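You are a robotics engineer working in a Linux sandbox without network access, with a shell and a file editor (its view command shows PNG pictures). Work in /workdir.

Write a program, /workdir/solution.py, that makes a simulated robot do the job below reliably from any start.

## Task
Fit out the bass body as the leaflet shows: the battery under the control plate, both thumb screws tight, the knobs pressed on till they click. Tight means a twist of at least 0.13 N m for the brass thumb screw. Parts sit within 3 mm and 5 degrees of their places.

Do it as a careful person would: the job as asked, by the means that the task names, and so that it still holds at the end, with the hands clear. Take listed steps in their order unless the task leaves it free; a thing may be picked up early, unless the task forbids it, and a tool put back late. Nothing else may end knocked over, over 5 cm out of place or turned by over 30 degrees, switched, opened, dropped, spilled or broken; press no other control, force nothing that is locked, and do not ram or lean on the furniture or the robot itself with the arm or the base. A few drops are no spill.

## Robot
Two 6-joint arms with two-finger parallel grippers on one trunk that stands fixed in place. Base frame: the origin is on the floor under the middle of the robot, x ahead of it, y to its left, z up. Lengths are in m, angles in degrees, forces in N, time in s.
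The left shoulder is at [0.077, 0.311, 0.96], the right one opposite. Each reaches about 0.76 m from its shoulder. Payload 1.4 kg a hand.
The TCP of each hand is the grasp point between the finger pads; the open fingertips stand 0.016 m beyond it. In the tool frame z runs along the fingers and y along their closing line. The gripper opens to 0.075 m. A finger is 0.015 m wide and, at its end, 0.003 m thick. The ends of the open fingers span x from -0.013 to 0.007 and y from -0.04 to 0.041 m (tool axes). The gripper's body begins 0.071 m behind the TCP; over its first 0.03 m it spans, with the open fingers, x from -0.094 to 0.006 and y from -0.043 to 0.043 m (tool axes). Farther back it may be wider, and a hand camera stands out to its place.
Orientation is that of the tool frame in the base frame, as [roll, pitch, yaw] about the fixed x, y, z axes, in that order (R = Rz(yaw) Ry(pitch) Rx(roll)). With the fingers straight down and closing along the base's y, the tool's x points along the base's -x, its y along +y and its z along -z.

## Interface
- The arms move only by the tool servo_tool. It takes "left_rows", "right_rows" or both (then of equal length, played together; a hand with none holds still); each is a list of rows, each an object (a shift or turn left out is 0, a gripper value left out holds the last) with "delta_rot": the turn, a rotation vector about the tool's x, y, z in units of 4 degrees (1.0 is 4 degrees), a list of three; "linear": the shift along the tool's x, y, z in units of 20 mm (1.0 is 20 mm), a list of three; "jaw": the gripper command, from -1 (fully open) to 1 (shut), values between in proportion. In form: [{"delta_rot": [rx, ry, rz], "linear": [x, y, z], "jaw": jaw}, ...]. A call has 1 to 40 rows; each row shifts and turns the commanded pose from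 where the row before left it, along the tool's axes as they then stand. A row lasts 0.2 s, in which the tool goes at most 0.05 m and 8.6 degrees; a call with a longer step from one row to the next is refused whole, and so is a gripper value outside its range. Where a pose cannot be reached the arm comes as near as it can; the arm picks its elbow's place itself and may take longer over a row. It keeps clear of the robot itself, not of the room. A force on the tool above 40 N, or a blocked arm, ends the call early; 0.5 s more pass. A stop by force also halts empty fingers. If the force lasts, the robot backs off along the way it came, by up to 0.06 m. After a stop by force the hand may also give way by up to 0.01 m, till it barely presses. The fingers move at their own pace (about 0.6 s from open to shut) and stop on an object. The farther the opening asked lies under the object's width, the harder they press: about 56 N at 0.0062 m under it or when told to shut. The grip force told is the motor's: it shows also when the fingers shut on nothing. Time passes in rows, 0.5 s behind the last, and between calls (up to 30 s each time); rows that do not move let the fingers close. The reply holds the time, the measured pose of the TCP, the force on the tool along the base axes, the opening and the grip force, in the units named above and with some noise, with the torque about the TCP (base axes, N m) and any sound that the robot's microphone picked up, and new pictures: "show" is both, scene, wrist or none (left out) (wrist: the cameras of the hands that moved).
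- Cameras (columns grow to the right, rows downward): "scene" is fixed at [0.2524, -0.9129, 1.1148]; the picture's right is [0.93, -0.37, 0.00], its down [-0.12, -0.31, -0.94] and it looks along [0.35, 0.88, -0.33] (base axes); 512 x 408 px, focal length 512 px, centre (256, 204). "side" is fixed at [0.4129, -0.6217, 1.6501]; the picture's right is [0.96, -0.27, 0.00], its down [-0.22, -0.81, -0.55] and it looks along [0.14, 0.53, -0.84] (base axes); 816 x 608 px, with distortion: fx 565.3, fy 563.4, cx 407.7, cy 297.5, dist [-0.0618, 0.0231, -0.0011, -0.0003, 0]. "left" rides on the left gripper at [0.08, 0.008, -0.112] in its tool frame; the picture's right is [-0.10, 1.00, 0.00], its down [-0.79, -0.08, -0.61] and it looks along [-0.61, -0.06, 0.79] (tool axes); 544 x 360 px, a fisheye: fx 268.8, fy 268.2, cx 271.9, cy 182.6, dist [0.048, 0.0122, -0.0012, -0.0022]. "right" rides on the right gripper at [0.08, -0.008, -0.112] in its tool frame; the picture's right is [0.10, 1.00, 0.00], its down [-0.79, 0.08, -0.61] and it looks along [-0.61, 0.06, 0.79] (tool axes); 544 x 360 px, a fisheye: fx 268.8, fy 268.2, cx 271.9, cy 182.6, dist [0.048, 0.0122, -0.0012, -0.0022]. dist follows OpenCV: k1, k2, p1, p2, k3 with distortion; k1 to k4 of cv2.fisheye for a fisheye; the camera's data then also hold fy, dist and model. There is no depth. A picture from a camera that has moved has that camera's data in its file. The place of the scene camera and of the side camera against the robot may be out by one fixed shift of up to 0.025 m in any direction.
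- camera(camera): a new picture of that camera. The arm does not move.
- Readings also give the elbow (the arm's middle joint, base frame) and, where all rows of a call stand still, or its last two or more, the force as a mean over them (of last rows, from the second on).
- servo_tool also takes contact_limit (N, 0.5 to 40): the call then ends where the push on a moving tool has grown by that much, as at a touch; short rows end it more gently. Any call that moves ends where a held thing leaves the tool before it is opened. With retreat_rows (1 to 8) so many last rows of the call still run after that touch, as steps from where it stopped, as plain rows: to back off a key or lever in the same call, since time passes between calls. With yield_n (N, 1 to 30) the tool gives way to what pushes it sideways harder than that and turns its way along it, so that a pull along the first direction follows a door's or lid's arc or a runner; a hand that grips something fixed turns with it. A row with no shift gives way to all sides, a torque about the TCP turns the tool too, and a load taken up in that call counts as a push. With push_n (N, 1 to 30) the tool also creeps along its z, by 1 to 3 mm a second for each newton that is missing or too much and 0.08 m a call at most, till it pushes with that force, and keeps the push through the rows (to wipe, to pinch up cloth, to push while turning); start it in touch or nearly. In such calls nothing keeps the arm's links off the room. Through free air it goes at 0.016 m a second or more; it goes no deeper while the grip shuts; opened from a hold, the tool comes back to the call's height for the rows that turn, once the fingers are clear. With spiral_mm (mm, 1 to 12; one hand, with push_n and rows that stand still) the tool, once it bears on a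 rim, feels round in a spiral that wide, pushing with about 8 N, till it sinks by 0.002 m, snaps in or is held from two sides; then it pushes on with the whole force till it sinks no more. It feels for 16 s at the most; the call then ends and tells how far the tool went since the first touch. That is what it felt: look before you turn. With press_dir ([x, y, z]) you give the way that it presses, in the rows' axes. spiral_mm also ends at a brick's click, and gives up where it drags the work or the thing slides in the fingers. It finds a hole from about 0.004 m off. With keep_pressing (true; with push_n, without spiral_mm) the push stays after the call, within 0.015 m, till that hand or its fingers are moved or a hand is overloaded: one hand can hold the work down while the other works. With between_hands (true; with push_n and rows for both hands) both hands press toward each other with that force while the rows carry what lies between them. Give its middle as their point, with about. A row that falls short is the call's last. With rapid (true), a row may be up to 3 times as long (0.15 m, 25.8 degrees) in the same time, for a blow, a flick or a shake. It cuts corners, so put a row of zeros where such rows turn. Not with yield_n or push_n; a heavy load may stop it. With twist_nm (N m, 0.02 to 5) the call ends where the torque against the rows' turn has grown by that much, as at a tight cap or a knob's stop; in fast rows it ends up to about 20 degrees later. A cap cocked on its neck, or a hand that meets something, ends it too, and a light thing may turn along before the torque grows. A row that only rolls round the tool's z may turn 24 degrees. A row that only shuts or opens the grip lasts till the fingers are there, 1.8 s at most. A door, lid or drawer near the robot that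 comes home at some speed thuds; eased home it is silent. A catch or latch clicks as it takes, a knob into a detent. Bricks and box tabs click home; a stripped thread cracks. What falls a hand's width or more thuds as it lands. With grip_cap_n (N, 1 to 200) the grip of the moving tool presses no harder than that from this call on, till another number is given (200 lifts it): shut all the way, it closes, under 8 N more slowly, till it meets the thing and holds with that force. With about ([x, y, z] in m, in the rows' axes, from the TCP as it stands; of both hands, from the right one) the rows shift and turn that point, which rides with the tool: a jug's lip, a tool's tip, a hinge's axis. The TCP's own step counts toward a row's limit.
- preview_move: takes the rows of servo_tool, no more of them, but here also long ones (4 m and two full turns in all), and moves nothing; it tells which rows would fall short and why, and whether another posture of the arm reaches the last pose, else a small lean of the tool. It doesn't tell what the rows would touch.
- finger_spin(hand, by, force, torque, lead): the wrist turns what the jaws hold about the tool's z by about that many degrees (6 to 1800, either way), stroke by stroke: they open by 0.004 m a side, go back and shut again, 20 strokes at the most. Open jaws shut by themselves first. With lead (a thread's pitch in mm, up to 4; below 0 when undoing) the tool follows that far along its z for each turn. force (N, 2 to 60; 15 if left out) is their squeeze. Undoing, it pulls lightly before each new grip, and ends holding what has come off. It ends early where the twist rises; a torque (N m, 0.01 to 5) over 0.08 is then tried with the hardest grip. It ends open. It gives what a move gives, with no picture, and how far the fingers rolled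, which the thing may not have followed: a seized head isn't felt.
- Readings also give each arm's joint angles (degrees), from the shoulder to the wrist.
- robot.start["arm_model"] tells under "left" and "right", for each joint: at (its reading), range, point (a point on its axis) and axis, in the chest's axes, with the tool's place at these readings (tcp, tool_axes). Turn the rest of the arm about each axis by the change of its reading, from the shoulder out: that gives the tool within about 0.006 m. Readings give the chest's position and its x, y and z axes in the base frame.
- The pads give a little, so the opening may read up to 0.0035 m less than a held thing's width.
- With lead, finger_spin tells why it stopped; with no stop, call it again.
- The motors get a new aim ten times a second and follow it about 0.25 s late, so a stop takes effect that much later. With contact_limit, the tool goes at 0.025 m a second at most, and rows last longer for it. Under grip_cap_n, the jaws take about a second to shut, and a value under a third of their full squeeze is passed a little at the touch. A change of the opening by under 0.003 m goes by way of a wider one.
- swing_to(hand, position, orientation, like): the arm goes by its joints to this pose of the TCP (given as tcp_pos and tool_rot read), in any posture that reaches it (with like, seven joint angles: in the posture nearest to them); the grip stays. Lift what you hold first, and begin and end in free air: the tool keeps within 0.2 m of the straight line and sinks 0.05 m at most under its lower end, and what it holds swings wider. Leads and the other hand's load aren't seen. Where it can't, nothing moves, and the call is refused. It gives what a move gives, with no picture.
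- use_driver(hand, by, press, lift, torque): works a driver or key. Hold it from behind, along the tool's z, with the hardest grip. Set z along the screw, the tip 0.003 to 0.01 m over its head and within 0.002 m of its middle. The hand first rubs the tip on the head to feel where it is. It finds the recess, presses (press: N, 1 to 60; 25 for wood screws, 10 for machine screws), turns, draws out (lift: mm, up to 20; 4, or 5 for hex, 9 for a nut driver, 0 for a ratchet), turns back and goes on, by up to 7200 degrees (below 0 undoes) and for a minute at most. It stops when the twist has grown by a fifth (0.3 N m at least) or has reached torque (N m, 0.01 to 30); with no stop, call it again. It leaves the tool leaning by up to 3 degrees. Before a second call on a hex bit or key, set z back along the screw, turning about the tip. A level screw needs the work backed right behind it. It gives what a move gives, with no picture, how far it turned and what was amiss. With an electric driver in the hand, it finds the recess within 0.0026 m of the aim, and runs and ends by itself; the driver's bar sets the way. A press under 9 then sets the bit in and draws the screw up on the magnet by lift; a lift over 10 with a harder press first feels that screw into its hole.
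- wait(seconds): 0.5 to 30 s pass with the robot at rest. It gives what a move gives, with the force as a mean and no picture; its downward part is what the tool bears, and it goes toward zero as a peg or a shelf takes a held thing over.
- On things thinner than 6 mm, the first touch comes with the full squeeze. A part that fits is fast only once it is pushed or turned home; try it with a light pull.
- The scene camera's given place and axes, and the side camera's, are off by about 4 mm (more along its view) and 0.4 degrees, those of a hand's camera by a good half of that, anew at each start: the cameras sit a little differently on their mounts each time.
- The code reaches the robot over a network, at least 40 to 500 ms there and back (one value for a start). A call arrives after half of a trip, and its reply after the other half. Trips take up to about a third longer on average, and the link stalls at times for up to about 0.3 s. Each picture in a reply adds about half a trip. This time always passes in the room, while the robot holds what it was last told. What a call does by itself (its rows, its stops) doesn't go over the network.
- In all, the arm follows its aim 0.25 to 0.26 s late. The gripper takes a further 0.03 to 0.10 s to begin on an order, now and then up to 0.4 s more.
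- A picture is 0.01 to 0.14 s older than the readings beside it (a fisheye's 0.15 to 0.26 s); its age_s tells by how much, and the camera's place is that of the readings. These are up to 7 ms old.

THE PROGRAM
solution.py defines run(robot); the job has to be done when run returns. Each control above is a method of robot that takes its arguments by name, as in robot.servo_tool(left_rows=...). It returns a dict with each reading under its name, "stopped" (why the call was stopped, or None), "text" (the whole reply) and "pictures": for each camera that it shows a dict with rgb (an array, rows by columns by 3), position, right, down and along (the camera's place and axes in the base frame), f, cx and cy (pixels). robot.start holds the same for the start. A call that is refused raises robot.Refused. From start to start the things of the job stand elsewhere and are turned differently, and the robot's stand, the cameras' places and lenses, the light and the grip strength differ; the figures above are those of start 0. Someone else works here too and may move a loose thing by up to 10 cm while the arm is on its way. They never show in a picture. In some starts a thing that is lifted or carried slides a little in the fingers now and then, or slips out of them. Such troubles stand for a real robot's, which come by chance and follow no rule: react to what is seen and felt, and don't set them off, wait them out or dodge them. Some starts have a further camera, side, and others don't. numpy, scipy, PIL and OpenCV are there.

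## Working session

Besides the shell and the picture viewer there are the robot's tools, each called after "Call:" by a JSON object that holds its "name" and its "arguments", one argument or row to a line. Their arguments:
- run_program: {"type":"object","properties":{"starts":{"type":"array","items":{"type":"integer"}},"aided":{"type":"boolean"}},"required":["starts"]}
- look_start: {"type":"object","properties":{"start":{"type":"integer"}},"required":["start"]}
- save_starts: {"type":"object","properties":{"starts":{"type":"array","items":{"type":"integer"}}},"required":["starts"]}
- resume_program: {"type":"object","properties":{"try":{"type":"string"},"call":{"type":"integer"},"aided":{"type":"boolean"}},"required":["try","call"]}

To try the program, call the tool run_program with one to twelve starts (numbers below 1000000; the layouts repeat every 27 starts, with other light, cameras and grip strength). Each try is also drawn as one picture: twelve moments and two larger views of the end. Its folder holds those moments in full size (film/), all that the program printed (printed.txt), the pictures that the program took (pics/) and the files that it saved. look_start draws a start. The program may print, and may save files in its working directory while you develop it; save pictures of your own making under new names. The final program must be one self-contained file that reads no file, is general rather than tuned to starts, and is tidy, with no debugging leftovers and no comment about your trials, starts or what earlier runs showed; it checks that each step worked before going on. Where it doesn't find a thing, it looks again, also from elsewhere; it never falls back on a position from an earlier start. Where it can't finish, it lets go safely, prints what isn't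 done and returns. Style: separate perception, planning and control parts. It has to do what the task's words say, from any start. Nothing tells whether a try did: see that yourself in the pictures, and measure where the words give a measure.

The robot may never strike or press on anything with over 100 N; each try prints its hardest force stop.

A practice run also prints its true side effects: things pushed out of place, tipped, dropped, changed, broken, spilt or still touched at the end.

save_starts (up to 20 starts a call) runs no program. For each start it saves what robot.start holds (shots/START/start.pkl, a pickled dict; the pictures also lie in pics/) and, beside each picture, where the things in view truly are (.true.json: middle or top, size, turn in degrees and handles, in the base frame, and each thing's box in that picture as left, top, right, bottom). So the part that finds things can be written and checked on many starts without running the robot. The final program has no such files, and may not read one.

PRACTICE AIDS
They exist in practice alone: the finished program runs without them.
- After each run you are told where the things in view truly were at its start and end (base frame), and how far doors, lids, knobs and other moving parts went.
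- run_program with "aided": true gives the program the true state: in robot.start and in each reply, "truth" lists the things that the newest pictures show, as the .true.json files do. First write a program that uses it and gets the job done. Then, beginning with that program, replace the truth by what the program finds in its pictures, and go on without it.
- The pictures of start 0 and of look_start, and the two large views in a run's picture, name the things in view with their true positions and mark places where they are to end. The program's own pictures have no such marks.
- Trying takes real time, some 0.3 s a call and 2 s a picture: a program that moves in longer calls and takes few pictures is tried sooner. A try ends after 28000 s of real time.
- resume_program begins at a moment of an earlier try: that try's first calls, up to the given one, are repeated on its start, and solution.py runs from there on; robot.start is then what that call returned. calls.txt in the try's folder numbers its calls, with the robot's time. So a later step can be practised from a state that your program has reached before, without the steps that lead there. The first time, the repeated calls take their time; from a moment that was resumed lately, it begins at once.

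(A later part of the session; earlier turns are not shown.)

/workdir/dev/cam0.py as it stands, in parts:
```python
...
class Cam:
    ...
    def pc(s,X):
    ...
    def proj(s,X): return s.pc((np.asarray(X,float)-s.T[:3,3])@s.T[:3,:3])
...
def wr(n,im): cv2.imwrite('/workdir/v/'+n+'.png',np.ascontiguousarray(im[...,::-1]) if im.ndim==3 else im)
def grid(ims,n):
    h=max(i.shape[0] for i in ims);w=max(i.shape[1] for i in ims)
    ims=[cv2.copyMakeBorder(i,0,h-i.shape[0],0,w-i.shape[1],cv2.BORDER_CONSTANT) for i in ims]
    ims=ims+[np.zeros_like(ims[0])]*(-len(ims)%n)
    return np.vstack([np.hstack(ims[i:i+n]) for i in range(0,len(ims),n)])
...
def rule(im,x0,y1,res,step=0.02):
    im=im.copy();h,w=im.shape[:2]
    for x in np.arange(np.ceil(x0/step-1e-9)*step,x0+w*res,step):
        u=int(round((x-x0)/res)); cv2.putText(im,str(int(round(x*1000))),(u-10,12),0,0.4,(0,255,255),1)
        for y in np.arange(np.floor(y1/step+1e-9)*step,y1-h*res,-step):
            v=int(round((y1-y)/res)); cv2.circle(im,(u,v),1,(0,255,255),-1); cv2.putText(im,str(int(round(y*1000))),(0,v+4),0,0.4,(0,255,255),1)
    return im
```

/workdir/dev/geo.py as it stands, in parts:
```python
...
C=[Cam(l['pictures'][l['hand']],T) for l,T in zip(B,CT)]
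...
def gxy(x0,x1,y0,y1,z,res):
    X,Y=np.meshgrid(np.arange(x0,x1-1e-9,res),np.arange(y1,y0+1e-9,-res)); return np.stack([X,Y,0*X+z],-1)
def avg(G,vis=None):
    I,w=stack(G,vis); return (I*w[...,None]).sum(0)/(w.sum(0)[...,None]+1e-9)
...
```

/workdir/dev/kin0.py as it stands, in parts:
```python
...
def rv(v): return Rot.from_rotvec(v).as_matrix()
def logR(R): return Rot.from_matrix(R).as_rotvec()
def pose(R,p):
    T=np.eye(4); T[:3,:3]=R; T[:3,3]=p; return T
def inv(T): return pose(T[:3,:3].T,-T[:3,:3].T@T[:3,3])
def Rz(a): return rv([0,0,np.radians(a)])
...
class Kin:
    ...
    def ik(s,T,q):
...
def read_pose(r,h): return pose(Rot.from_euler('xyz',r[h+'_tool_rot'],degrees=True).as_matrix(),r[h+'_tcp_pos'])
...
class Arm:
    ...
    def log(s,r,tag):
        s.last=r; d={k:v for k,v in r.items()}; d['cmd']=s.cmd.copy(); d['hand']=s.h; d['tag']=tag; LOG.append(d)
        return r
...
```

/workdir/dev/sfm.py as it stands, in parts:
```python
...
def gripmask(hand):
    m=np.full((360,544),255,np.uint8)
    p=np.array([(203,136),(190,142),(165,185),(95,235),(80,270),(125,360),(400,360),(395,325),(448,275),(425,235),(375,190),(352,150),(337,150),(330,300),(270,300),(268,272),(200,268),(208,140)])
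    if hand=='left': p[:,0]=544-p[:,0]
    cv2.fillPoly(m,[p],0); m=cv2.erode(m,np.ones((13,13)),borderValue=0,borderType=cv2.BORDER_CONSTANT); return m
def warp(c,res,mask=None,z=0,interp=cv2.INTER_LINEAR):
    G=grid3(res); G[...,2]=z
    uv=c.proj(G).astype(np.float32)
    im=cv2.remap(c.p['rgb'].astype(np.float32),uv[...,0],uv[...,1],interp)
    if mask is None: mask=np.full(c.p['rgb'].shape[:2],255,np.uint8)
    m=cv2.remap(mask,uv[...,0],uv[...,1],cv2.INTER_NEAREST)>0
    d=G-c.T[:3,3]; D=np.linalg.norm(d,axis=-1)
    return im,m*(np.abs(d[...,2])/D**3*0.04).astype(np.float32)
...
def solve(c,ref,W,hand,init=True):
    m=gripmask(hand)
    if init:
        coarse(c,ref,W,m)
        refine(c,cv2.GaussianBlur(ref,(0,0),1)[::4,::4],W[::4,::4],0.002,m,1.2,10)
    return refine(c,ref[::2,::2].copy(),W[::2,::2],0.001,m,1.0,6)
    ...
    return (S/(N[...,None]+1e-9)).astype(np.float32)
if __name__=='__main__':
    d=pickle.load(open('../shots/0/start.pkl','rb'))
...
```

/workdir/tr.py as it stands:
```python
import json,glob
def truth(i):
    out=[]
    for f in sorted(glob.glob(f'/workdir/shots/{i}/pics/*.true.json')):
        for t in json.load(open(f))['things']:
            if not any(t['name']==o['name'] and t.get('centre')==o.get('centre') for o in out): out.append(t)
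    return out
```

View /workdir/v/a.png

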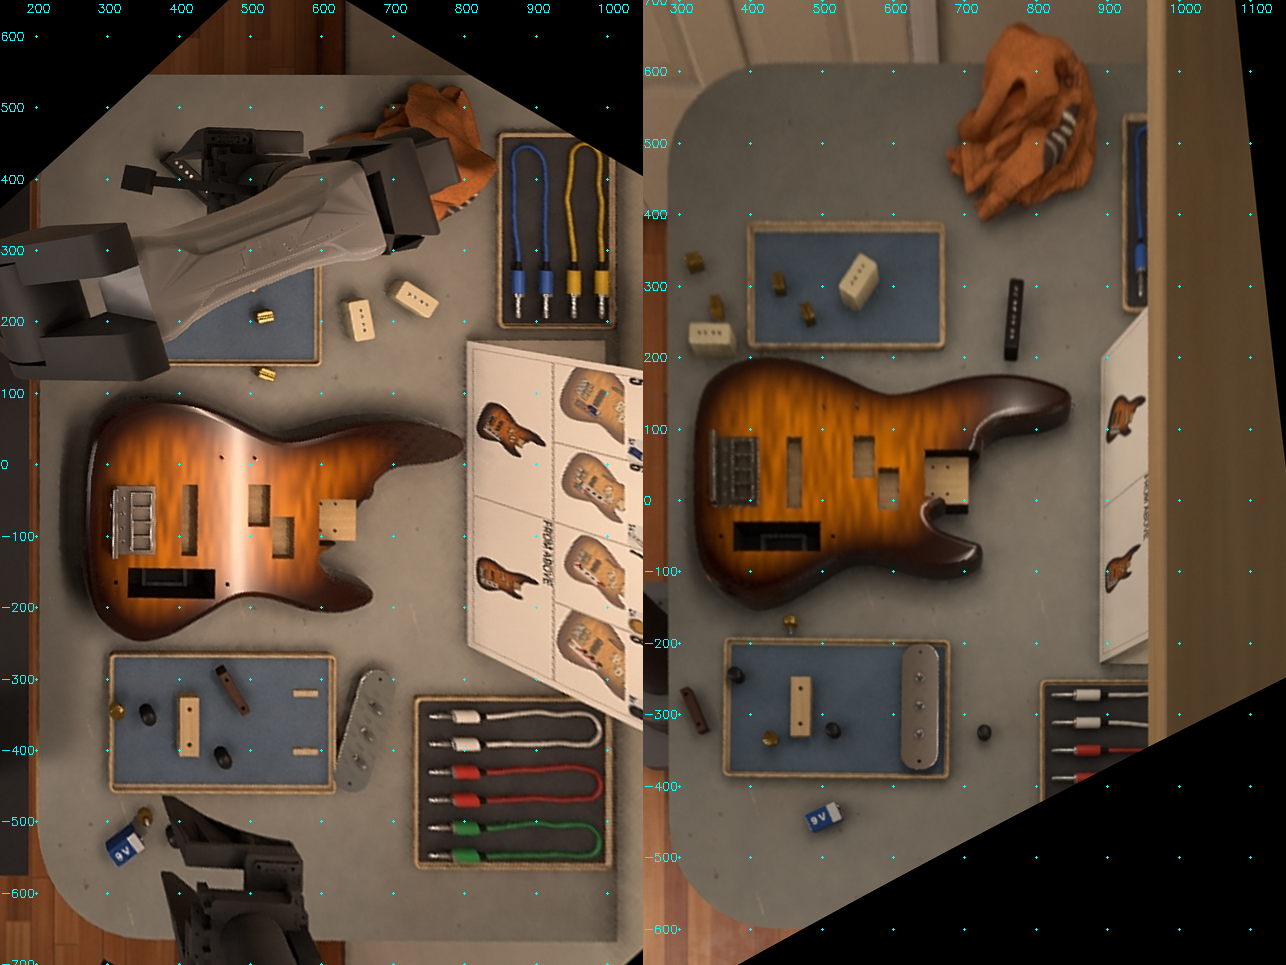

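```bash
cd /workdir
cd dev; cat > solve7.py <<'E'
from sfm import *
ref,W,CT,sc=pickle.load(open('ref.pkl','rb'))
out={}
for n in (0,9,20,14):
    L=pickle.load(open(f'../runs/007_start{n}/log.pkl','rb'))
    b=[t for t in L[0]['truth'] if 'body' in t['name']][0]
    TB=pose(Rz(b['yaw']),b['centre'])@pose(np.eye(3),[-0.117,0.009,0.014])
    for i,l in enumerate(L):
        if l['tag']!='cal': continue
        c=Cam(l['pictures'][l['hand']]); c.T=inv(TB)@c.T; T0=c.T.copy()
        try: s=solve(c,ref,W,l['hand'])
        except Exception: s=0
        im,w=warp(c,0.0005,gripmask(l['hand'])) if s>0.5 else (0,0)
        out[n,i]=(c.T,s,(w*W).sum()/1e4,l['hand'])
    print(n,[(round(float(v[1]),2),round(float(v[2]),1)) for k,v in out.items() if k[0]==n and v[1]>0.8])
pickle.dump(out,open('solve7.pkl','wb'))
E
python3 solve7.py 2>/dev/null
python3 -c "
import geo
from geo import *
S=pickle.load(open('solve7.pkl','rb')); L=pickle.load(open('../runs/007_start14/log.pkl','rb'))
geo.C[:]=[];geo.H[:]=[]
for (n,i),(T,s,w,h) in S.items():
    if n==14 and s>0.9 and w>1.5: geo.C.append(Cam(L[i]['pictures'][h],T)); geo.H.append(h)
r=0.0006
def show(x0,x1,y0,y1,z,g=1.3):
    im=avg(gxy(x0,x1,y0,y1,z,r)); return rule(np.clip(im*g,0,255).astype(np.uint8),x0,y1,r,0.04)
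wr('a',grid([show(-0.13,0.25,0.14,0.38,-0.032),show(-0.13,0.25,-0.42,-0.18,-0.032)],2))
"
```

```text
0 [(0.82, 1.2), (0.89, 4.5), (0.93, 6.8), (0.81, 1.4), (0.94, 5.4), (0.88, 4.1), (0.9, 4.8), (0.93, 5.3), (0.9, 4.5), (0.93, 2.3), (0.8, 2.2), (0.93, 0.8), (0.91, 3.8), (0.92, 7.9), (0.9, 3.9), (0.94, 6.5), (0.93, 4.7), (0.9, 2.3), (0.94, 3.0), (0.97, 5.3), (0.98, 6.2), (0.85, 1.6), (0.91, 1.8), (0.97, 7.4), (0.98, 5.6), (0.95, 2.6), (0.95, 3.9), (0.86, 2.2), (0.96, 4.1), (0.98, 3.6), (0.89, 3.3), (0.87, 1.3), (0.83, 1.7), (0.92, 3.5), (0.92, 1.5), (0.99, 3.2), (0.98, 5.5), (0.88, 2.2), (0.96, 8.0)]
9 [(0.87, 3.8), (0.93, 8.0), (0.91, 6.1), (0.95, 9.9), (0.93, 4.1), (0.84, 3.4), (0.98, 7.8), (0.93, 4.4), (0.96, 5.2), (0.92, 3.4), (0.94, 6.8), (0.92, 2.3), (0.91, 5.4), (0.82, 1.3), (0.84, 5.3), (0.93, 3.4), (0.94, 7.2), (0.94, 10.7), (0.84, 2.1), (0.9, 1.8), (0.92, 3.3), (0.92, 3.7), (0.95, 1.9), (0.95, 2.4), (0.93, 1.9), (0.97, 9.5), (0.95, 2.0), (0.95, 2.1), (0.96, 5.5), (0.98, 1.1), (0.97, 4.4), (0.96, 0.7), (0.97, 3.1), (0.96, 8.2), (0.97, 7.9), (0.97, 7.9), (0.96, 3.6), (0.95, 1.3), (0.97, 6.0), (0.97, 3.8), (0.88, 1.4), (0.93, 3.6), (0.97, 3.5), (0.93, 2.7), (0.97, 8.9)]
20 [(0.96, 9.1), (0.93, 5.8), (0.94, 3.1), (0.96, 7.7), (0.9, 5.3), (0.89, 1.6), (0.88, 2.4), (0.87, 1.2), (0.94, 7.1), (0.9, 3.4), (0.92, 2.0), (0.97, 10.4), (0.94, 3.2), (0.86, 1.9), (0.97, 6.7), (0.96, 8.4), (0.93, 4.3), (0.96, 6.7), (0.96, 8.3), (0.92, 1.9), (0.96, 10.3), (0.87, 1.7), (0.95, 6.5), (0.87, 3.8), (0.94, 8.3), (0.87, 4.7), (0.92, 3.5), (0.95, 3.9), (0.93, 2.0), (0.96, 6.2), (0.99, 6.8), (0.96, 3.5), (0.94, 1.2), (0.97, 4.5), (0.97, 7.9), (0.91, 1.6), (0.98, 3.9), (0.93, 9.7), (0.94, 3.8), (0.97, 3.2), (0.93, 0.9), (0.99, 6.5), (0.87, 1.4), (0.95, 3.3), (0.84, 1.9), (0.97, 3.0), (0.83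, 0.8), (0.93, 2.3), (0.98, 5.5), (0.96, 2.8), (0.81, 1.4), (0.87, 0.8)]
14 [(0.83, 1.1), (0.9, 9.2), (0.93, 4.0), (0.95, 5.1), (0.9, 2.0), (0.95, 2.7), (0.92, 8.9), (0.97, 5.6), (0.93, 2.6), (0.95, 6.2), (0.9, 2.5), (0.96, 6.3), (0.82, 1.7), (0.86, 1.7), (0.97, 8.9), (0.94, 2.3), (0.83, 2.6), (0.88, 0.9), (0.91, 6.8), (0.94, 4.3), (0.95, 5.8), (0.93, 5.2), (0.94, 3.3), (0.88, 2.4), (0.93, 3.7), (0.95, 8.7), (0.98, 10.1), (0.95, 5.1), (0.92, 2.8), (0.97, 8.0), (0.95, 5.8), (0.94, 3.9), (0.96, 5.4), (0.97, 6.6), (0.91, 6.3), (0.97, 3.9), (0.89, 2.3), (0.96, 4.5), (0.97, 1.6), (0.98, 9.4), (0.99, 3.0), (0.92, 0.8), (0.97, 4.5), (0.98, 6.5), (0.83, 0.6), (0.97, 8.0), (0.95, 7.7), (0.92, 4.6), (0.97, 4.1), (0.98, 4.5), (0.96, 6.0)]
```

View /workdir/v/a.png

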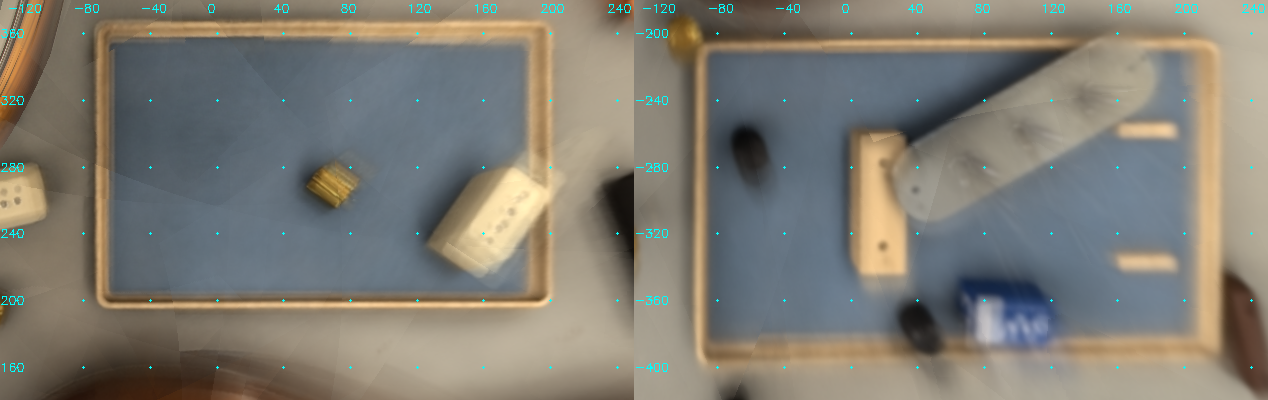

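```bash
mkdir -p /workdir/src; cd /workdir/src; cat > 00_head.py <<'E'
"""Fits out the bass body: saddles, pickups, thumb rest, battery, control plate, thumb screws, knobs.

The file has these parts: geometry, the shapes of the things, the arm's model, perception, planning,
control, and the job itself.  Lengths are in metres and angles in degrees, except for joint angles and
twists, which are in radians.  A pose is a 4 x 4 matrix.  The arms' readings are too coarse for the
work, so the hand cameras calibrate them against the body and the two trays; "world" is the base frame
after that correction.
"""
import itertools
from dataclasses import dataclass, field

import cv2
import numpy as np
from scipy.spatial.transform import Rotation

E
cat > 10_geometry.py <<'E'

# ======================================================================================================
# Geometry
# ======================================================================================================

MM = 0.001
X, Y, Z = np.eye(3)


def turn(axis, degrees):
    """The pose that turns about an axis through the origin; several angles give several poses."""
    return make_pose(Rotation.from_rotvec(np.radians(degrees)[..., None] * axis).as_matrix())


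def shift(x=0.0, y=0.0, z=0.0):
    return make_pose(np.eye(3), (x, y, z))


def make_pose(rotation, position=0.0):
    pose = np.zeros(np.shape(rotation)[:-2] + (4, 4))
    pose[..., :3, :3], pose[..., :3, 3], pose[..., 3, 3] = rotation, position, 1.0
    return pose


def level_pose(x, y, z, yaw):
    return shift(x, y, z) @ turn(Z, yaw)


def invert(pose):
    back = np.swapaxes(pose[..., :3, :3], -1, -2)
    return make_pose(back, -(back @ pose[..., :3, 3:])[..., 0])


def apply(pose, points):
    """Points (n, 3) carried by one pose, or by each of several."""
    moved = np.asarray(points, float) @ np.swapaxes(pose[..., :3, :3], -1, -2)
    return moved + (pose[:3, 3] if pose.ndim == 2 else pose[..., None, :3, 3])


def nudge(pose, twist):
    """The pose shifted by twist[:3] and turned about its own origin by twist[3:], in the outer axes."""
    return make_pose(Rotation.from_rotvec(twist[3:]).as_matrix() @ pose[:3, :3], pose[:3, 3] + twist[:3])


def twist_between(first, second):
    """The twist with which nudge takes the first pose to the second."""
    rotation = Rotation.from_matrix(second[:3, :3] @ first[:3, :3].T).as_rotvec()
    return np.r_[second[:3, 3] - first[:3, 3], rotation]


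def gap_between(first, second):
    """How far apart two poses are: (distance, degrees)."""
    twist = twist_between(first, second)
    return norm(twist[:3]), np.degrees(norm(twist[3:]))


def norm(vectors):
    return np.linalg.norm(vectors, axis=-1)


def unit(vectors):
    return vectors / (norm(vectors)[..., None] + 1e-12)


def yaw_of(pose):
    return np.degrees(np.arctan2(pose[1, 0], pose[0, 0]))


def tilt_of(pose):
    return np.degrees(np.arccos(np.clip(pose[..., 2, 2], -1.0, 1.0)))


def wrap(degrees, period=360.0):
    return (degrees + period / 2) % period - period / 2

E
cd ../dev; cat > ba.py <<'E'
from sfm import *
from scipy.optimize import least_squares
import scipy.sparse as sp
G0=dict(lx=21.1,ly=95.5,ax=92.7,ay=21.1,bx=125.4,by=-21.2,cw=29.15,ch=56.25,vx=-23.05,vy=-84.55,vw=116.,vh=40.,hd=74.3,hs=5.,
        L0=130.,L1=80.,R0=150.,R1=90.,rw=6.,rh=11.,rr=1.5,felt=5.,top=43.)
def rect(cx,cy,w,h,z,nx,ny,m):
    P=[];O=[]
    for ax,n in ((0,ny),(1,nx)):
        for s in (1,-1):
            half=(w/2,h/2); t=np.linspace(-1,1,n)*(half[1-ax]-m) if n>1 else np.zeros(1)
            p=np.zeros((n,3));p[:,ax]=s*half[ax];p[:,1-ax]=t;o=np.zeros((n,3));o[:,ax]=s
            P.append(p+[cx,cy,z]);O.append(o)
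    return np.vstack(P),np.vstack(O)
def body(g):
    R=[rect(0,0,g['lx'],g['ly'],0,5,23,3),rect(g['ax'],g['ay'],g['cw'],g['ch'],0,7,13,3),rect(g['bx'],g['by'],g['cw'],g['ch'],0,7,13,3),rect(g['vx'],g['vy'],g['vw'],g['vh'],0,28,9,3)]+[rect(g['vx']+s*g['hd'],g['vy'],g['hs'],g['hs'],0,1,1,0) for s in(1,-1)]
    return np.vstack([r[0] for r in R])/1000,np.vstack([r[1] for r in R])
def tray(g,k,eye):
    P,O=rect(0,0,2*g[k+'0'],2*g[k+'1'],0,30,18,10); d=eye*1000-P; s=(d*O).sum(1)/d[:,2]
    r=g['rr']; n=(O-s[:,None]*[0,0,1])/np.hypot(1,s)[:,None]
    zi=P+[0,0,g['felt']]; ti=P+O*r+[0,0,g['rh']-r]-r*n
    zo=P+O*g['rw']; to=P+O*(g['rw']-r)+[0,0,g['rh']-r]+r*n
    return np.vstack([np.where(s[:,None]>0,ti,zi),np.where(s[:,None]>0,zo,to)])/1000,np.vstack([O,-O])
def search(c,P,O,mask,k):
    t=np.cross([0,0,1.],O); u=c.proj(P); tu=c.proj(P+t*1e-4)-u; tu/=np.linalg.norm(tu,axis=1)[:,None]; n=tu[:,::-1]*[1,-1]
    n*=np.sign(((c.proj(P+O*1e-4)-u)*n).sum(1))[:,None]
    s=np.arange(-k-1.5,k+1.6,0.5); Q=(u[:,None,None]+n[:,None,None]*s[None,:,None,None]+tu[:,None,None]*np.array([-1.3,0,1.3])[None,None,:,None]).astype(np.float32).reshape(len(P),-1,2)
    I=cv2.remap(c.p['rgb'].astype(np.float32),Q[...,0],Q[...,1],cv2.INTER_CUBIC).reshape(len(P),len(s),3,3).mean(2)
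    ok=cv2.remap(mask,Q[...,0],Q[...,1],0).min(1)>0
    f=I[...,0]-I[...,2]; d=(f[:,3:]-f[:,:-3])/(I[...,0].max(1)[:,None]+20); sm=(s[3:]+s[:-3])/2
    j=d[:,1:-1].argmax(1)+1; i=np.arange(len(P)); a,b,cc=d[i,j-1],d[i,j],d[i,j+1]
    ok&=(b>0.05)&(b>=a)&(b>=cc)&(np.linalg.norm(P-c.T[:3,3],axis=1)<0.45)
    return u+n*(sm[j]+0.25*(a-cc)/np.minimum(a-2*b+cc,-1e-9))[:,None],n,ok
def model(g,tr,h,T):
    Pb,Ob=body(g); k='L' if h=='left' else 'R'; TT=pose(Rz(tr[2]),[tr[0]/1000,tr[1]/1000,-g['top']/1000])
    Pt,Ot=tray(g,k,(inv(TT)@T)[:3,3]); return np.vstack([Pb,Pt@TT[:3,:3].T+TT[:3,3]]),np.vstack([Ob,Ot@TT[:3,:3].T])
def nud(T,x): return pose(rv(x[3:])@T[:3,:3],T[:3,3]+x[:3])
if __name__=='__main__':
    S=pickle.load(open('solve7.pkl','rb')); V=[];TR={}
    for n,(ox,oy) in {0:(0.603,0.053),9:(0.503,-0.047),20:(0.453,0.103),14:(0.553,-0.097)}.items():
        L=pickle.load(open(f'../runs/007_start{n}/log.pkl','rb'))
        b=[t for t in L[0]['truth'] if 'body' in t['name']][0]; TB=pose(Rz(b['yaw']),b['centre'])@pose(np.eye(3),[-0.117,0.009,0.014])
        for h,p in (('left',(0.063-0.117,0.283)),('right',(0.064-0.117,-0.299))):
            TR[n,h]=np.r_[(inv(TB)@[ox+p[0],oy+p[1],0,1])[:2]*1000,-b['yaw']]
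        for (m,i),(T,s,w,h) in S.items():
            if m==n and s>0.88 and w>1.5: V.append(dict(n=n,i=i,h=h,c=Cam(L[i]['pictures'][h],T)))
    M={h:gripmask(h) for h in('left','right')}; g=dict(G0)
    names=[k for k in g if k not in('vw','hs')]; keys=list(TR); IN={k:np.zeros(3) for k in keys}; NB=len(body(g)[0])
    def resid(v,g,tr,inn,T):
        c=v['c']; P,O=model(g,tr,v['h'],T); u=c.pc((P-T[:3,3])@T[:3,:3]); u=(u-c.c)*(1+inn[0]/100)+c.c+inn[1:]
        return ((u-v['e'])*v['nn']).sum(1)
    for it,k in enumerate([14,14,10,8,5,4,3,3,3,3,3,3]):
        NG=len(names)+6*len(keys); Hs=np.zeros((NG,NG));bs=np.zeros(NG);allr=[]
        for v in V:
            key=(v['n'],v['h']);tr=TR[key];inn=IN[key];T=v['c'].T
            v['e'],v['nn'],ok=search(v['c'],*model(g,tr,v['h'],T),M[v['h']],k)
            r=resid(v,g,tr,inn,T); sc=np.where(np.arange(len(r))<NB,0.4,max(0.4,(k-2)/3)); w=ok/(1+(r/sc)**2)**2/sc**2; r=np.where(ok,r,0); allr.append(np.where(ok,r,np.nan))
            A=np.array([(resid(v,g,tr,inn,nud(T,e*1e-6))-resid(v,g,tr,inn,T))/1e-6 for e in np.eye(6)]).T
            B=np.zeros((len(r),NG)); r0=resid(v,g,tr,inn,T)
            if it>1:
                for j,nm in enumerate(names): B[:,j]=(resid(v,{**g,nm:g[nm]+1e-3},tr,inn,T)-r0)/1e-3
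            o=len(names)+6*keys.index(key)
            for j,e in enumerate(np.eye(3)):
                B[:,o+j]=(resid(v,g,tr+e*1e-4,inn,T)-r0)/1e-4
                if it>6: B[:,o+3+j]=(resid(v,g,tr,inn+e*1e-3,T)-r0)/1e-3
            w*=(np.abs(A).max(1)<1e4)&(np.abs(B).max(1)<100)
            Hi=np.linalg.inv(A.T@(A*w[:,None])+np.eye(6)*1e3);AB=A.T@(B*w[:,None]);a=A.T@(w*r)
            Hs+=B.T@(B*w[:,None])-AB.T@Hi@AB;bs+=B.T@(w*r)-AB.T@Hi@a; v['s']=(Hi,AB,a)
        d=-np.linalg.solve(Hs+np.eye(NG)*0.5,bs)
        for v in V: Hi,AB,a=v['s']; v['c'].T=nud(v['c'].T,-Hi@(a+AB@d))
        for j,nm in enumerate(names): g[nm]+=d[j]
        for j,key in enumerate(keys): o=len(names)+6*j; TR[key]=TR[key]+d[o:o+3];IN[key]=IN[key]+d[o+3:o+6]
        allr=np.abs(allr); print(k,np.nanmedian(allr[:,:NB]).round(3),np.nanmedian(allr[:,NB:NB+96]).round(3),np.nanmedian(allr[:,NB+96:]).round(3))
        if it in(6,11): print({k:round(float(x),2) for k,x in g.items()})
    for k in keys: print(k,TR[k],IN[k])
    pickle.dump([(v['n'],v['i'],v['h'],v['c'].T,v['s'][0]) for v in V],open('ba.pkl','wb'))
E
time python3 ba.py
```

```text
14 0.202 0.877 1.456
14 0.156 0.845 1.099
10 0.148 0.875 1.062
8 0.134 0.386 0.366
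5 0.132 0.296 0.305
4 0.135 0.234 0.254
3 0.136 0.194 0.223
{'lx': 21.11, 'ly': 95.7, 'ax': 92.69, 'ay': 21.22, 'bx': 125.55, 'by': -21.16, 'cw': 29.16, 'ch': 56.31, 'vx': -23.21, 'vy': -84.75, 'vw': 116.0, 'vh': 39.3, 'hd': 74.27, 'hs': 5.0, 'L0': 130.35, 'L1': 79.49, 'R0': 150.64, 'R1': 89.58, 'rw': 7.69, 'rh': 4.74, 'rr': 6.07, 'felt': -5.27, 'top': 34.92}
3 0.138 0.171 0.202
3 0.136 0.158 0.194
3 0.136 0.145 0.19
3 0.134 0.144 0.181
3 0.135 0.137 0.177
{'lx': 21.1, 'ly': 95.55, 'ax': 92.61, 'ay': 21.2, 'bx': 125.46, 'by': -21.13, 'cw': 29.14, 'ch': 56.25, 'vx': -23.21, 'vy': -84.68, 'vw': 116.0, 'vh': 39.29, 'hd': 74.24, 'hs': 5.0, 'L0': 130.21, 'L1': 79.38, 'R0': 150.92, 'R1': 89.59, 'rw': 7.64, 'rh': 3.37, 'rr': 4.66, 'felt': -5.86, 'top': 34.58}
(0, 'left') [ 59.6  281.55  -0.47] [ 0.31 -3.32  0.45]
(0, 'right') [  65.72 -299.78    0.17] [0.54 0.1  0.81]
(9, 'left') [ 42.71 280.46   2.64] [-0.   -1.5   0.65]
(9, 'right') [  71.14 -298.99    2.63] [-0.19 -1.09 -0.44]
(20, 'left') [ 51.75 287.1    1.96] [ 0.52 -1.44  1.49]
(20, 'right') [  69.93 -294.02    1.88] [ 0.38 -1.05  0.75]
(14, 'left') [ 64.94 281.26   0.06] [-0.28 -0.05  0.59]
(14, 'right') [  65.4  -300.29    0.14] [ 0.5  -0.45  1.11]
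real	0m27.605s
user	0m54.529s
sys	0m0.119s
```

```bash
cd /workdir/dev; python3 - <<'E'
s=open('ba.py').read()
s=s.replace("L0=130.,L1=80.,R0=150.,R1=90.,rw=6.,rh=11.,rr=1.5,felt=5.,top=43.","L0=134.,L1=83.,R0=154.,R1=93.,rw=0.,rh=8.,rr=3.5,ri=3.5,ro=3.5,felt=7.,low=7.,top=43.")
s=s.replace("zi=P+[0,0,g['felt']]; ti=P+O*r+[0,0,g['rh']-r]-r*n","zi=P+[0,0,g['felt']]-g['ri']*n-O*g['rw']; ti=P+[0,0,g['rh']]-r*n-O*g['rw']").replace("zo=P+O*g['rw']; to=P+O*(g['rw']-r)+[0,0,g['rh']-r]+r*n","zo=P+[0,0,g['low']]+g['ro']*n+O*g['rw']; to=P+[0,0,g['rh']]+r*n+O*g['rw']").replace("not in('vw','hs')","not in('vw','hs','top')").replace("[14,14,10,8,5,4,3,3,3,3,3,3]","[14,14,10,8,5,4,3,3,3,3,3,3,3,3,3,3,3,3]").replace("it>6","it>10").replace("in(6,11)","in(10,17)")
s+="""    ims=[]
    for v in V[3::23][:6]:
        im=up(v['c'].p['rgb'],2); P,O=model(g,TR[v['n'],v['h']],v['h'],v['c'].T)
        for u in v['c'].proj(P): cv2.circle(im,tuple(((u*2+0.5)*16).astype(int)),16,(0,255,0),-1,cv2.LINE_AA,4)
        ims.append(im[:450,100:1000])
    wr('a',grid(ims,2))
"""
open('ba.py','w').write(s)
E
python3 ba.py | tail -18
```

```text
3 0.137 0.153 0.159
{'lx': 21.11, 'ly': 95.67, 'ax': 92.66, 'ay': 21.22, 'bx': 125.52, 'by': -21.16, 'cw': 29.15, 'ch': 56.29, 'vx': -23.21, 'vy': -84.74, 'vw': 116.0, 'vh': 39.26, 'hd': 74.28, 'hs': 5.0, 'L0': 134.23, 'L1': 83.41, 'R0': 154.51, 'R1': 93.46, 'rw': 1.84, 'rh': 9.74, 'rr': 1.29, 'ri': 2.75, 'ro': 1.33, 'felt': 5.07, 'low': 7.56, 'top': 43.0}
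3 0.137 0.151 0.157
3 0.134 0.15 0.161
3 0.134 0.147 0.16
3 0.134 0.145 0.157
3 0.133 0.146 0.156
3 0.134 0.142 0.158
3 0.132 0.142 0.158
{'lx': 21.1, 'ly': 95.58, 'ax': 92.6, 'ay': 21.24, 'bx': 125.43, 'by': -21.1, 'cw': 29.14, 'ch': 56.26, 'vx': -23.21, 'vy': -84.67, 'vw': 116.0, 'vh': 39.28, 'hd': 74.24, 'hs': 5.0, 'L0': 133.93, 'L1': 83.25, 'R0': 154.45, 'R1': 93.36, 'rw': 1.92, 'rh': 9.78, 'rr': 1.19, 'ri': 2.65, 'ro': 1.22, 'felt': 4.99, 'low': 7.55, 'top': 43.0}
(0, 'left') [ 59.67 281.51  -0.54] [-0.23 -4.59 -0.88]
(0, 'right') [  64.95 -299.6     0.16] [0.24 0.37 0.14]
(9, 'left') [ 42.5  280.51   2.53] [ 0.07 -2.05  0.22]
(9, 'right') [  70.88 -298.87    2.69] [-0.12 -0.77 -0.29]
(20, 'left') [ 51.19 286.85   1.99] [ 0.34 -2.28  1.7 ]
(20, 'right') [  69.84 -293.89    1.86] [ 0.31 -0.96  0.52]
(14, 'left') [ 64.62 281.07  -0.01] [-0.24 -0.68  0.3 ]
(14, 'right') [  64.66 -299.71    0.09] [ 0.38 -0.42  1.4 ]
```

View /workdir/v/a.png

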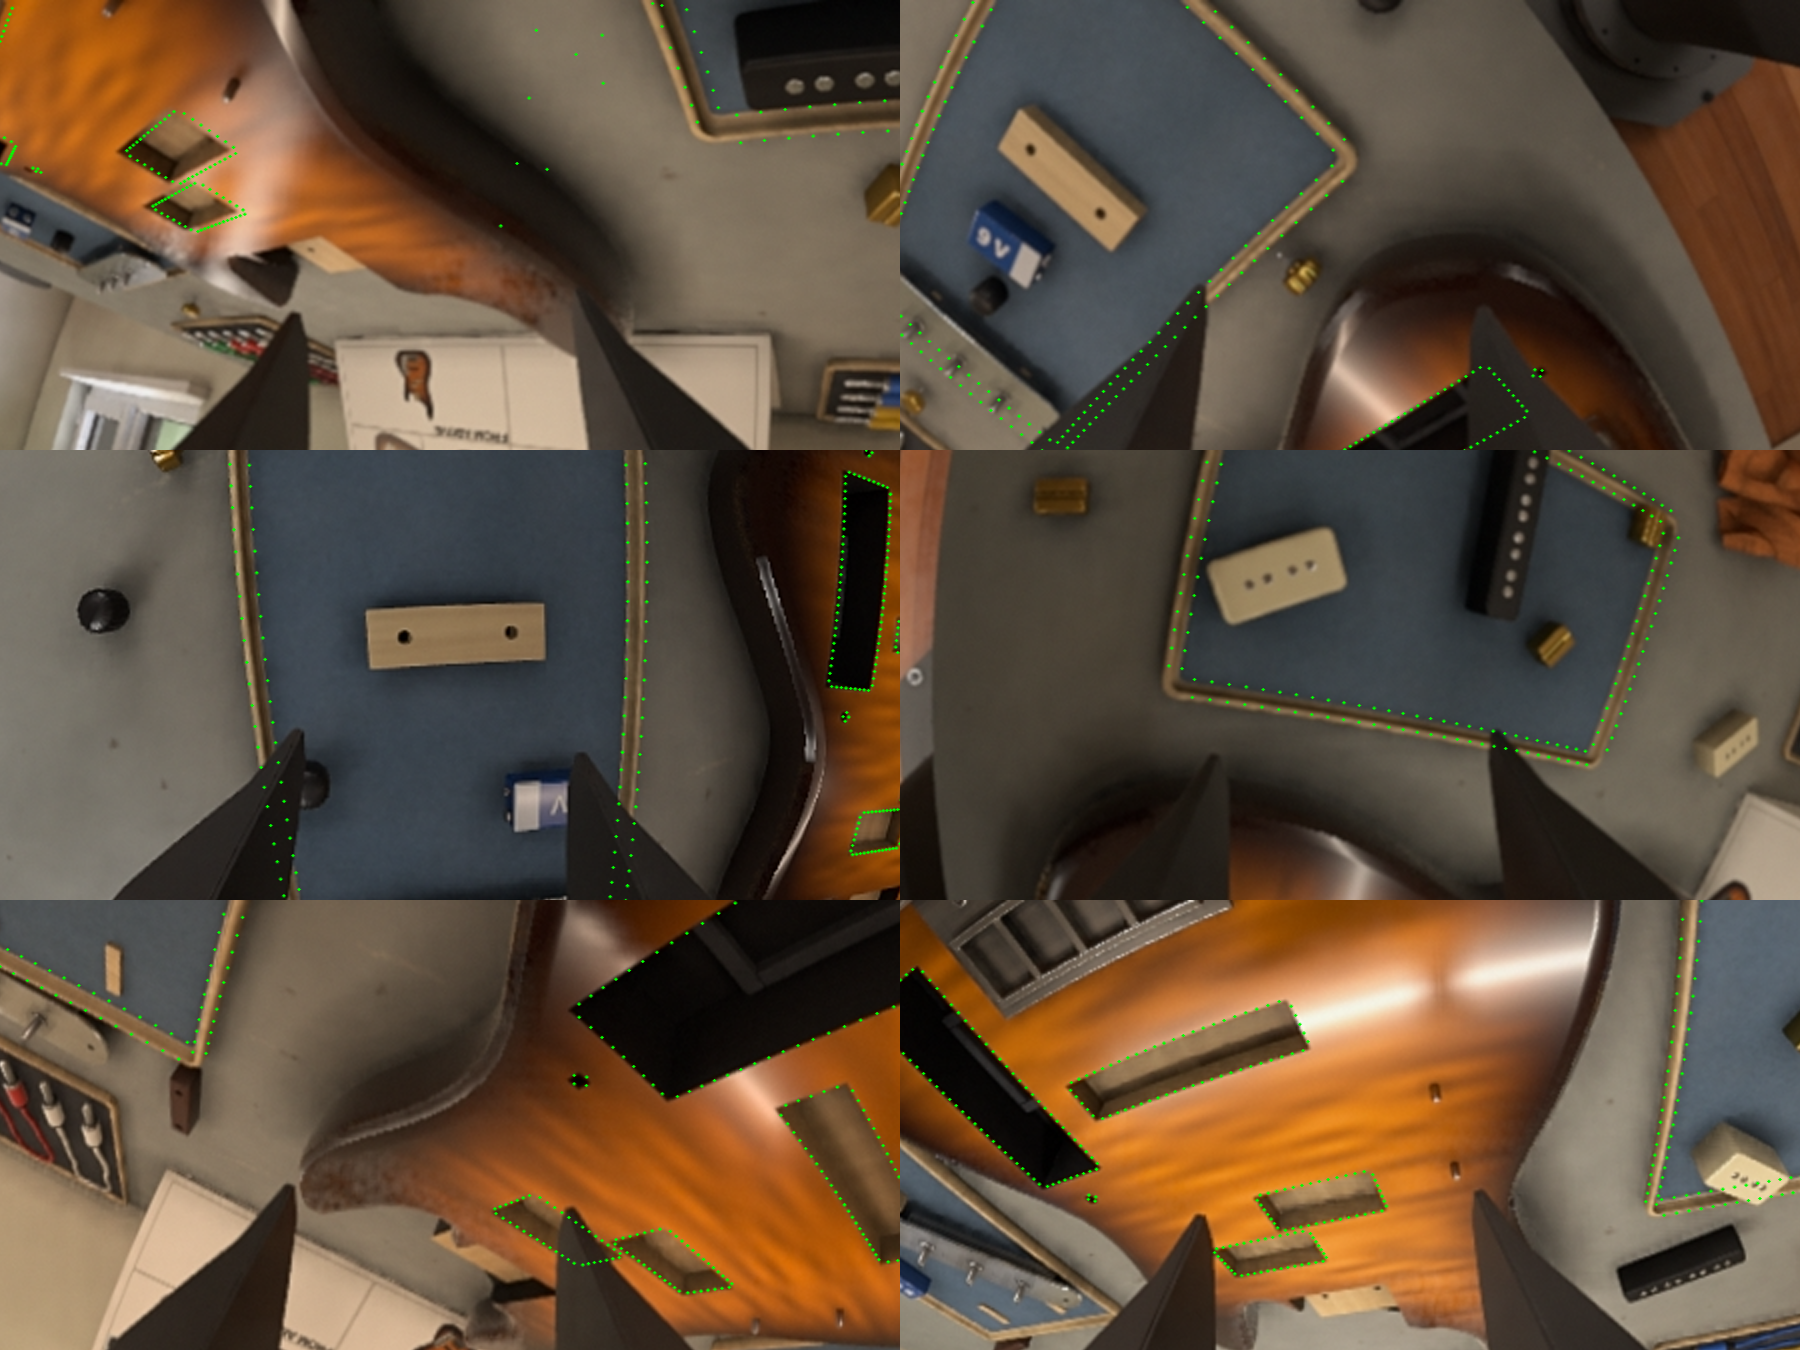

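```bash
cd /workdir/dev; sed -i 's/if it>10:/if it>99:/' ba.py; python3 ba.py | tail -9 | head -1; cat > ../src/20_arm_model.py <<'E'
E
cat > fk2.py <<'E'
from sfm import *
from scipy.optimize import least_squares
D={}
for n in (0,9,20,14):
    L=pickle.load(open(f'../runs/007_start{n}/log.pkl','rb')); st=pickle.load(open(f'../shots/{n}/start.pkl','rb'))
    b=[t for t in L[0]['truth'] if 'body' in t['name']][0]; TB=pose(Rz({0:0,9:-2.63,20:-1.9,14:-0.05}[n]),b['centre'])@pose(np.eye(3),[-0.117,0.009,0.014])
    for m,i,h,T,C in pickle.load(open('ba.pkl','rb')):
        if m==n:
            l=L[i];c=Cam(l['pictures'][h]); D.setdefault((n,h),[]).append(dict(k=Kin(st,h),q=np.radians(np.array(l[h+'_joint angles'])[J]),X=inv(read_pose(l,h))@c.T,cT=c.T,T=TB@T,C=C,cmd=l['cmd'],qp=np.radians(np.array(L[i-1][h+'_joint angles'])[J])))
def links(k,q):
    T=np.tile(np.eye(4),(len(q),1,1)); ax=[];pt=[]
    for i in range(6):
        ax.append(T[:,:3,:3]@k.A[i]); pt.append(T[:,:3,:3]@k.P[i]+T[:,:3,3])
        M=np.tile(np.eye(4),(len(q),1,1));M[:,:3,:3]=rv(k.A[i]*(q[:,i:i+1]-k.at[i]));M[:,:3,3]=k.P[i]-M[:,:3,:3]@k.P[i]; T=T@M
    return np.array(ax),np.array(pt),T@k.T0
def tau(k,q):
    ax,pt,T=links(k,q); g=np.array([0,0,-9.8])
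    ms=[(1,1.4,(pt[1]+pt[2])/2),(2,1.0,(pt[2]+pt[3])/2),(3,0.45,(pt[3]+pt[4])/2),(4,0.4,pt[5]),(5,0.7,T[:,:3,3]+T[:,:3,:3]@[-0.035,0,-0.09])]
    return np.array([sum((ax[i]*np.cross(p-pt[i],m*g)).sum(1) for j,m,p in ms if j>=i) for i in range(6)]).T
def se(v): return pose(rv(np.radians(v[3:])),np.array(v[:3])/1000)
A={}
for key,ds in D.items():
    k=ds[0]['k'];XN=pose(Rot.from_matrix([d['X'][:3,:3] for d in ds]).mean().as_matrix(),np.mean([d['X'][:3,3] for d in ds],0))
    q=np.array([k.ik(d['cT']@inv(XN),d['q']) for d in ds])
    A[key]=dict(k=k,XN=XN,q=q,tau=tau(k,q),dir=np.sign(q-[d['qp'] for d in ds]),lag=np.degrees(np.array([k.ik(d['cmd'],d['q']) for d in ds])-q),T=np.array([d['T'] for d in ds]),
      W=np.array([np.linalg.cholesky(np.linalg.inv(d['C']*9+np.diag([0.0003]*3+[0.0005]*3)**2)).T for d in ds]))
def run(use,show=True):
    tot=[]
    for key,a in A.items():
        def res(x):
            p=dict(zip(use,x.reshape(-1,6)));g=lambda n:p.get(n,np.zeros(6))
            q=a['q']+np.radians(g('off')+g('comp')*a['tau']+g('back')*a['dir']+g('lag')*a['lag']+g('gb')*np.tanh(a['tau']/0.05)*[0,0,0,1,1,1]+g('gain')*(a['q']-np.radians([0,40,70,50,90,0])))
            B=pose(np.eye(3),[0.06,0.3 if key[1]=='left' else -0.3,0.9])
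            T=se(g('bt')*[1,1,1,0,0,0])@B@se(g('base')*[1,1,1,1,1,0])@inv(B)@links(a['k'],q)[2]@a['XN']@se(g('cam'))
            e=np.c_[a['T'][:,:3,3]-T[:,:3,3],logR(a['T'][:,:3,:3]@T[:,:3,:3].transpose(0,2,1))]
            return (a['W']@e[...,None])[...,0]
        sd=np.concatenate([dict(off=[3]*6,cam=[3,3,3,.4,.4,.4],bt=[20]*6,base=[20]*3+[1]*3,comp=[.5]*6).get(u,[.5]*6) for u in use])
        s=least_squares(lambda x:np.r_[res(x).ravel(),x/sd*0.7],np.zeros(6*len(use)),loss='cauchy',f_scale=3); r=res(s.x); tot.append(np.median((r**2).sum(1)))
        if show: print(key,len(r),' '.join(f'{u} {v.round(2 if u in ("comp","back","lag","gb") else 1)}' for u,v in zip(use,s.x.reshape(-1,6))))
    print(use,np.array(tot),np.mean(tot).round(2))
if __name__=='__main__':
    for u in ([],['bt'],['bt','back'],['bt','lag'],['bt','back','comp'],['bt','back','gb'],['bt','back','gain'],['base','back'],['base','back','comp'],['base','back','comp','gb','gain']): run(['off','cam']+u,False)
    run(['off','cam','base','back','comp'])
E
python3 fk2.py
```

```text
{'lx': 21.11, 'ly': 95.66, 'ax': 92.66, 'ay': 21.24, 'bx': 125.53, 'by': -21.14, 'cw': 29.15, 'ch': 56.29, 'vx': -23.22, 'vy': -84.73, 'vw': 116.0, 'vh': 39.25, 'hd': 74.29, 'hs': 5.0, 'L0': 134.21, 'L1': 83.4, 'R0': 154.56, 'R1': 93.48, 'rw': 1.96, 'rh': 9.86, 'rr': 1.14, 'ri': 2.65, 'ro': 1.19, 'felt': 5.06, 'low': 7.45, 'top': 43.0}
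['off', 'cam'] [140.28  28.14 103.12  81.81  30.45 143.2   28.08 171.24] 90.79
['off', 'cam', 'bt'] [16.39 24.85 15.54 23.19 10.15 24.88 17.08 15.  ] 18.38
['off', 'cam', 'bt', 'back'] [11.19 17.06  7.17 15.75  6.78 18.22 11.85  9.  ] 12.13
['off', 'cam', 'bt', 'lag'] [23.3  18.1   6.77 15.45  7.71 18.35 15.2  13.86] 14.84
['off', 'cam', 'bt', 'back', 'comp'] [ 6.84 17.63  5.65  8.35  4.01 12.96 10.6   7.83] 9.23
['off', 'cam', 'bt', 'back', 'gb'] [12.89 11.64  4.76 10.82  3.58 12.59 11.94  6.56] 9.35
['off', 'cam', 'bt', 'back', 'gain'] [ 7.22 15.25  5.8  12.93  4.18 15.29 10.04  7.82] 9.82
['off', 'cam', 'base', 'back'] [5.91 8.37 6.68 6.62 6.23 6.43 2.8  6.56] 6.2
['off', 'cam', 'base', 'back', 'comp'] [3.32 6.32 4.05 4.03 4.15 3.38 2.39 5.12] 4.09
['off', 'cam', 'base', 'back', 'comp', 'gb', 'gain'] [2.85 3.18 2.   2.22 2.43 3.47 1.78 3.75] 2.71
(0, 'left') 13 off [-0.1  1.4  0.3  4.1  0.7 -0.3] cam [ 3.2 -2.5  2.4  0.   0.1 -0.1] base [13.4  4.1 -3.2 -0.5 -1.6 -0. ] back [-0.1   0.05  0.05 -0.03 -0.03 -0.01] comp [-0.    0.04 -0.25  0.71  0.69  0.29]
(0, 'right') 18 off [ 0.3  1.2  0.5 -0.9 -0.2 -0.2] cam [ 0.4 -1.3  0.7 -0.2  0.2  0.1] base [ 1.3 -0.6  3.1 -0.2 -1.3  0. ] back [-0.12 -0.02 -0.01 -0.01 -0.05 -0.02] comp [ 0.    0.01 -0.06  0.54  0.75  0.45]
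(9, 'left') 17 off [ 0.7  0.8 -0.4  3.7  2.4 -2.4] cam [-0.6 -1.5 -0.3  0.  -0.1  0. ] base [14.4  3.3 -0.3 -0.4 -0.2 -0. ] back [-0.14 -0.01  0.02 -0.02 -0.05 -0.04] comp [-0.   -0.   -0.04  0.51  0.51  0.1 ]
(9, 'right') 19 off [-0.1  0.9 -1.1  3.5 -1.7 -1.2] cam [ 1.1  0.5  1.3 -0.1  0.  -0.1] base [12.9 -0.8 -3.6 -0.  -1.   0. ] back [-0.15 -0.03  0.01 -0.04 -0.02 -0.03] comp [-0.    0.02  0.06  0.55  0.69  0.1 ]
(20, 'left') 23 off [ 0.2  0.5 -0.3  0.4  1.  -0.2] cam [-2.1  0.1  0.2 -0.2 -0.2 -0. ] base [ 3.9  3.6  1.8 -0.  -0.3  0. ] back [-0.11 -0.02  0.   -0.   -0.01 -0.02] comp [-0.   -0.02  0.06  0.53  0.71 -0.28]
(20, 'right') 17 off [-0.1  0.3 -0.1  2.5 -0.5  0.2] cam [ 4.4 -0.2 -0.   0.1  0.1 -0.1] base [15.1  1.  -0.5 -0.6 -0.5 -0. ] back [-0.15 -0.03 -0.02 -0.04 -0.03 -0.05] comp [0.   0.   0.07 0.44 0.76 0.28]
(14, 'left') 20 off [ 0.   1.  -0.2 -0.2 -0.1 -0.4] cam [ 0.5 -1.7 -2.  -0.1  0.3  0.2] base [ 1.9  6.6  2.9  0.4 -0.6 -0. ] back [-0.13 -0.01  0.01 -0.01 -0.01 -0.02] comp [-0.   -0.02  0.06  0.1   0.64 -0.18]
(14, 'right') 23 off [-0.1  1.3 -0.9  3.4 -0.6  0.4] cam [-0.  -1.8 -2.6 -0.1 -0.  -0. ] base [11.7  0.1 -2.6  0.1 -0.9 -0. ] back [-0.14 -0.04 -0.02 -0.01 -0.04 -0.05] comp [-0.   -0.01  0.01  0.5   0.58 -0.09]
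['off', 'cam', 'base', 'back', 'comp'] [3.32 6.32 4.05 4.03 4.15 3.38 2.39 5.12] 4.09
```

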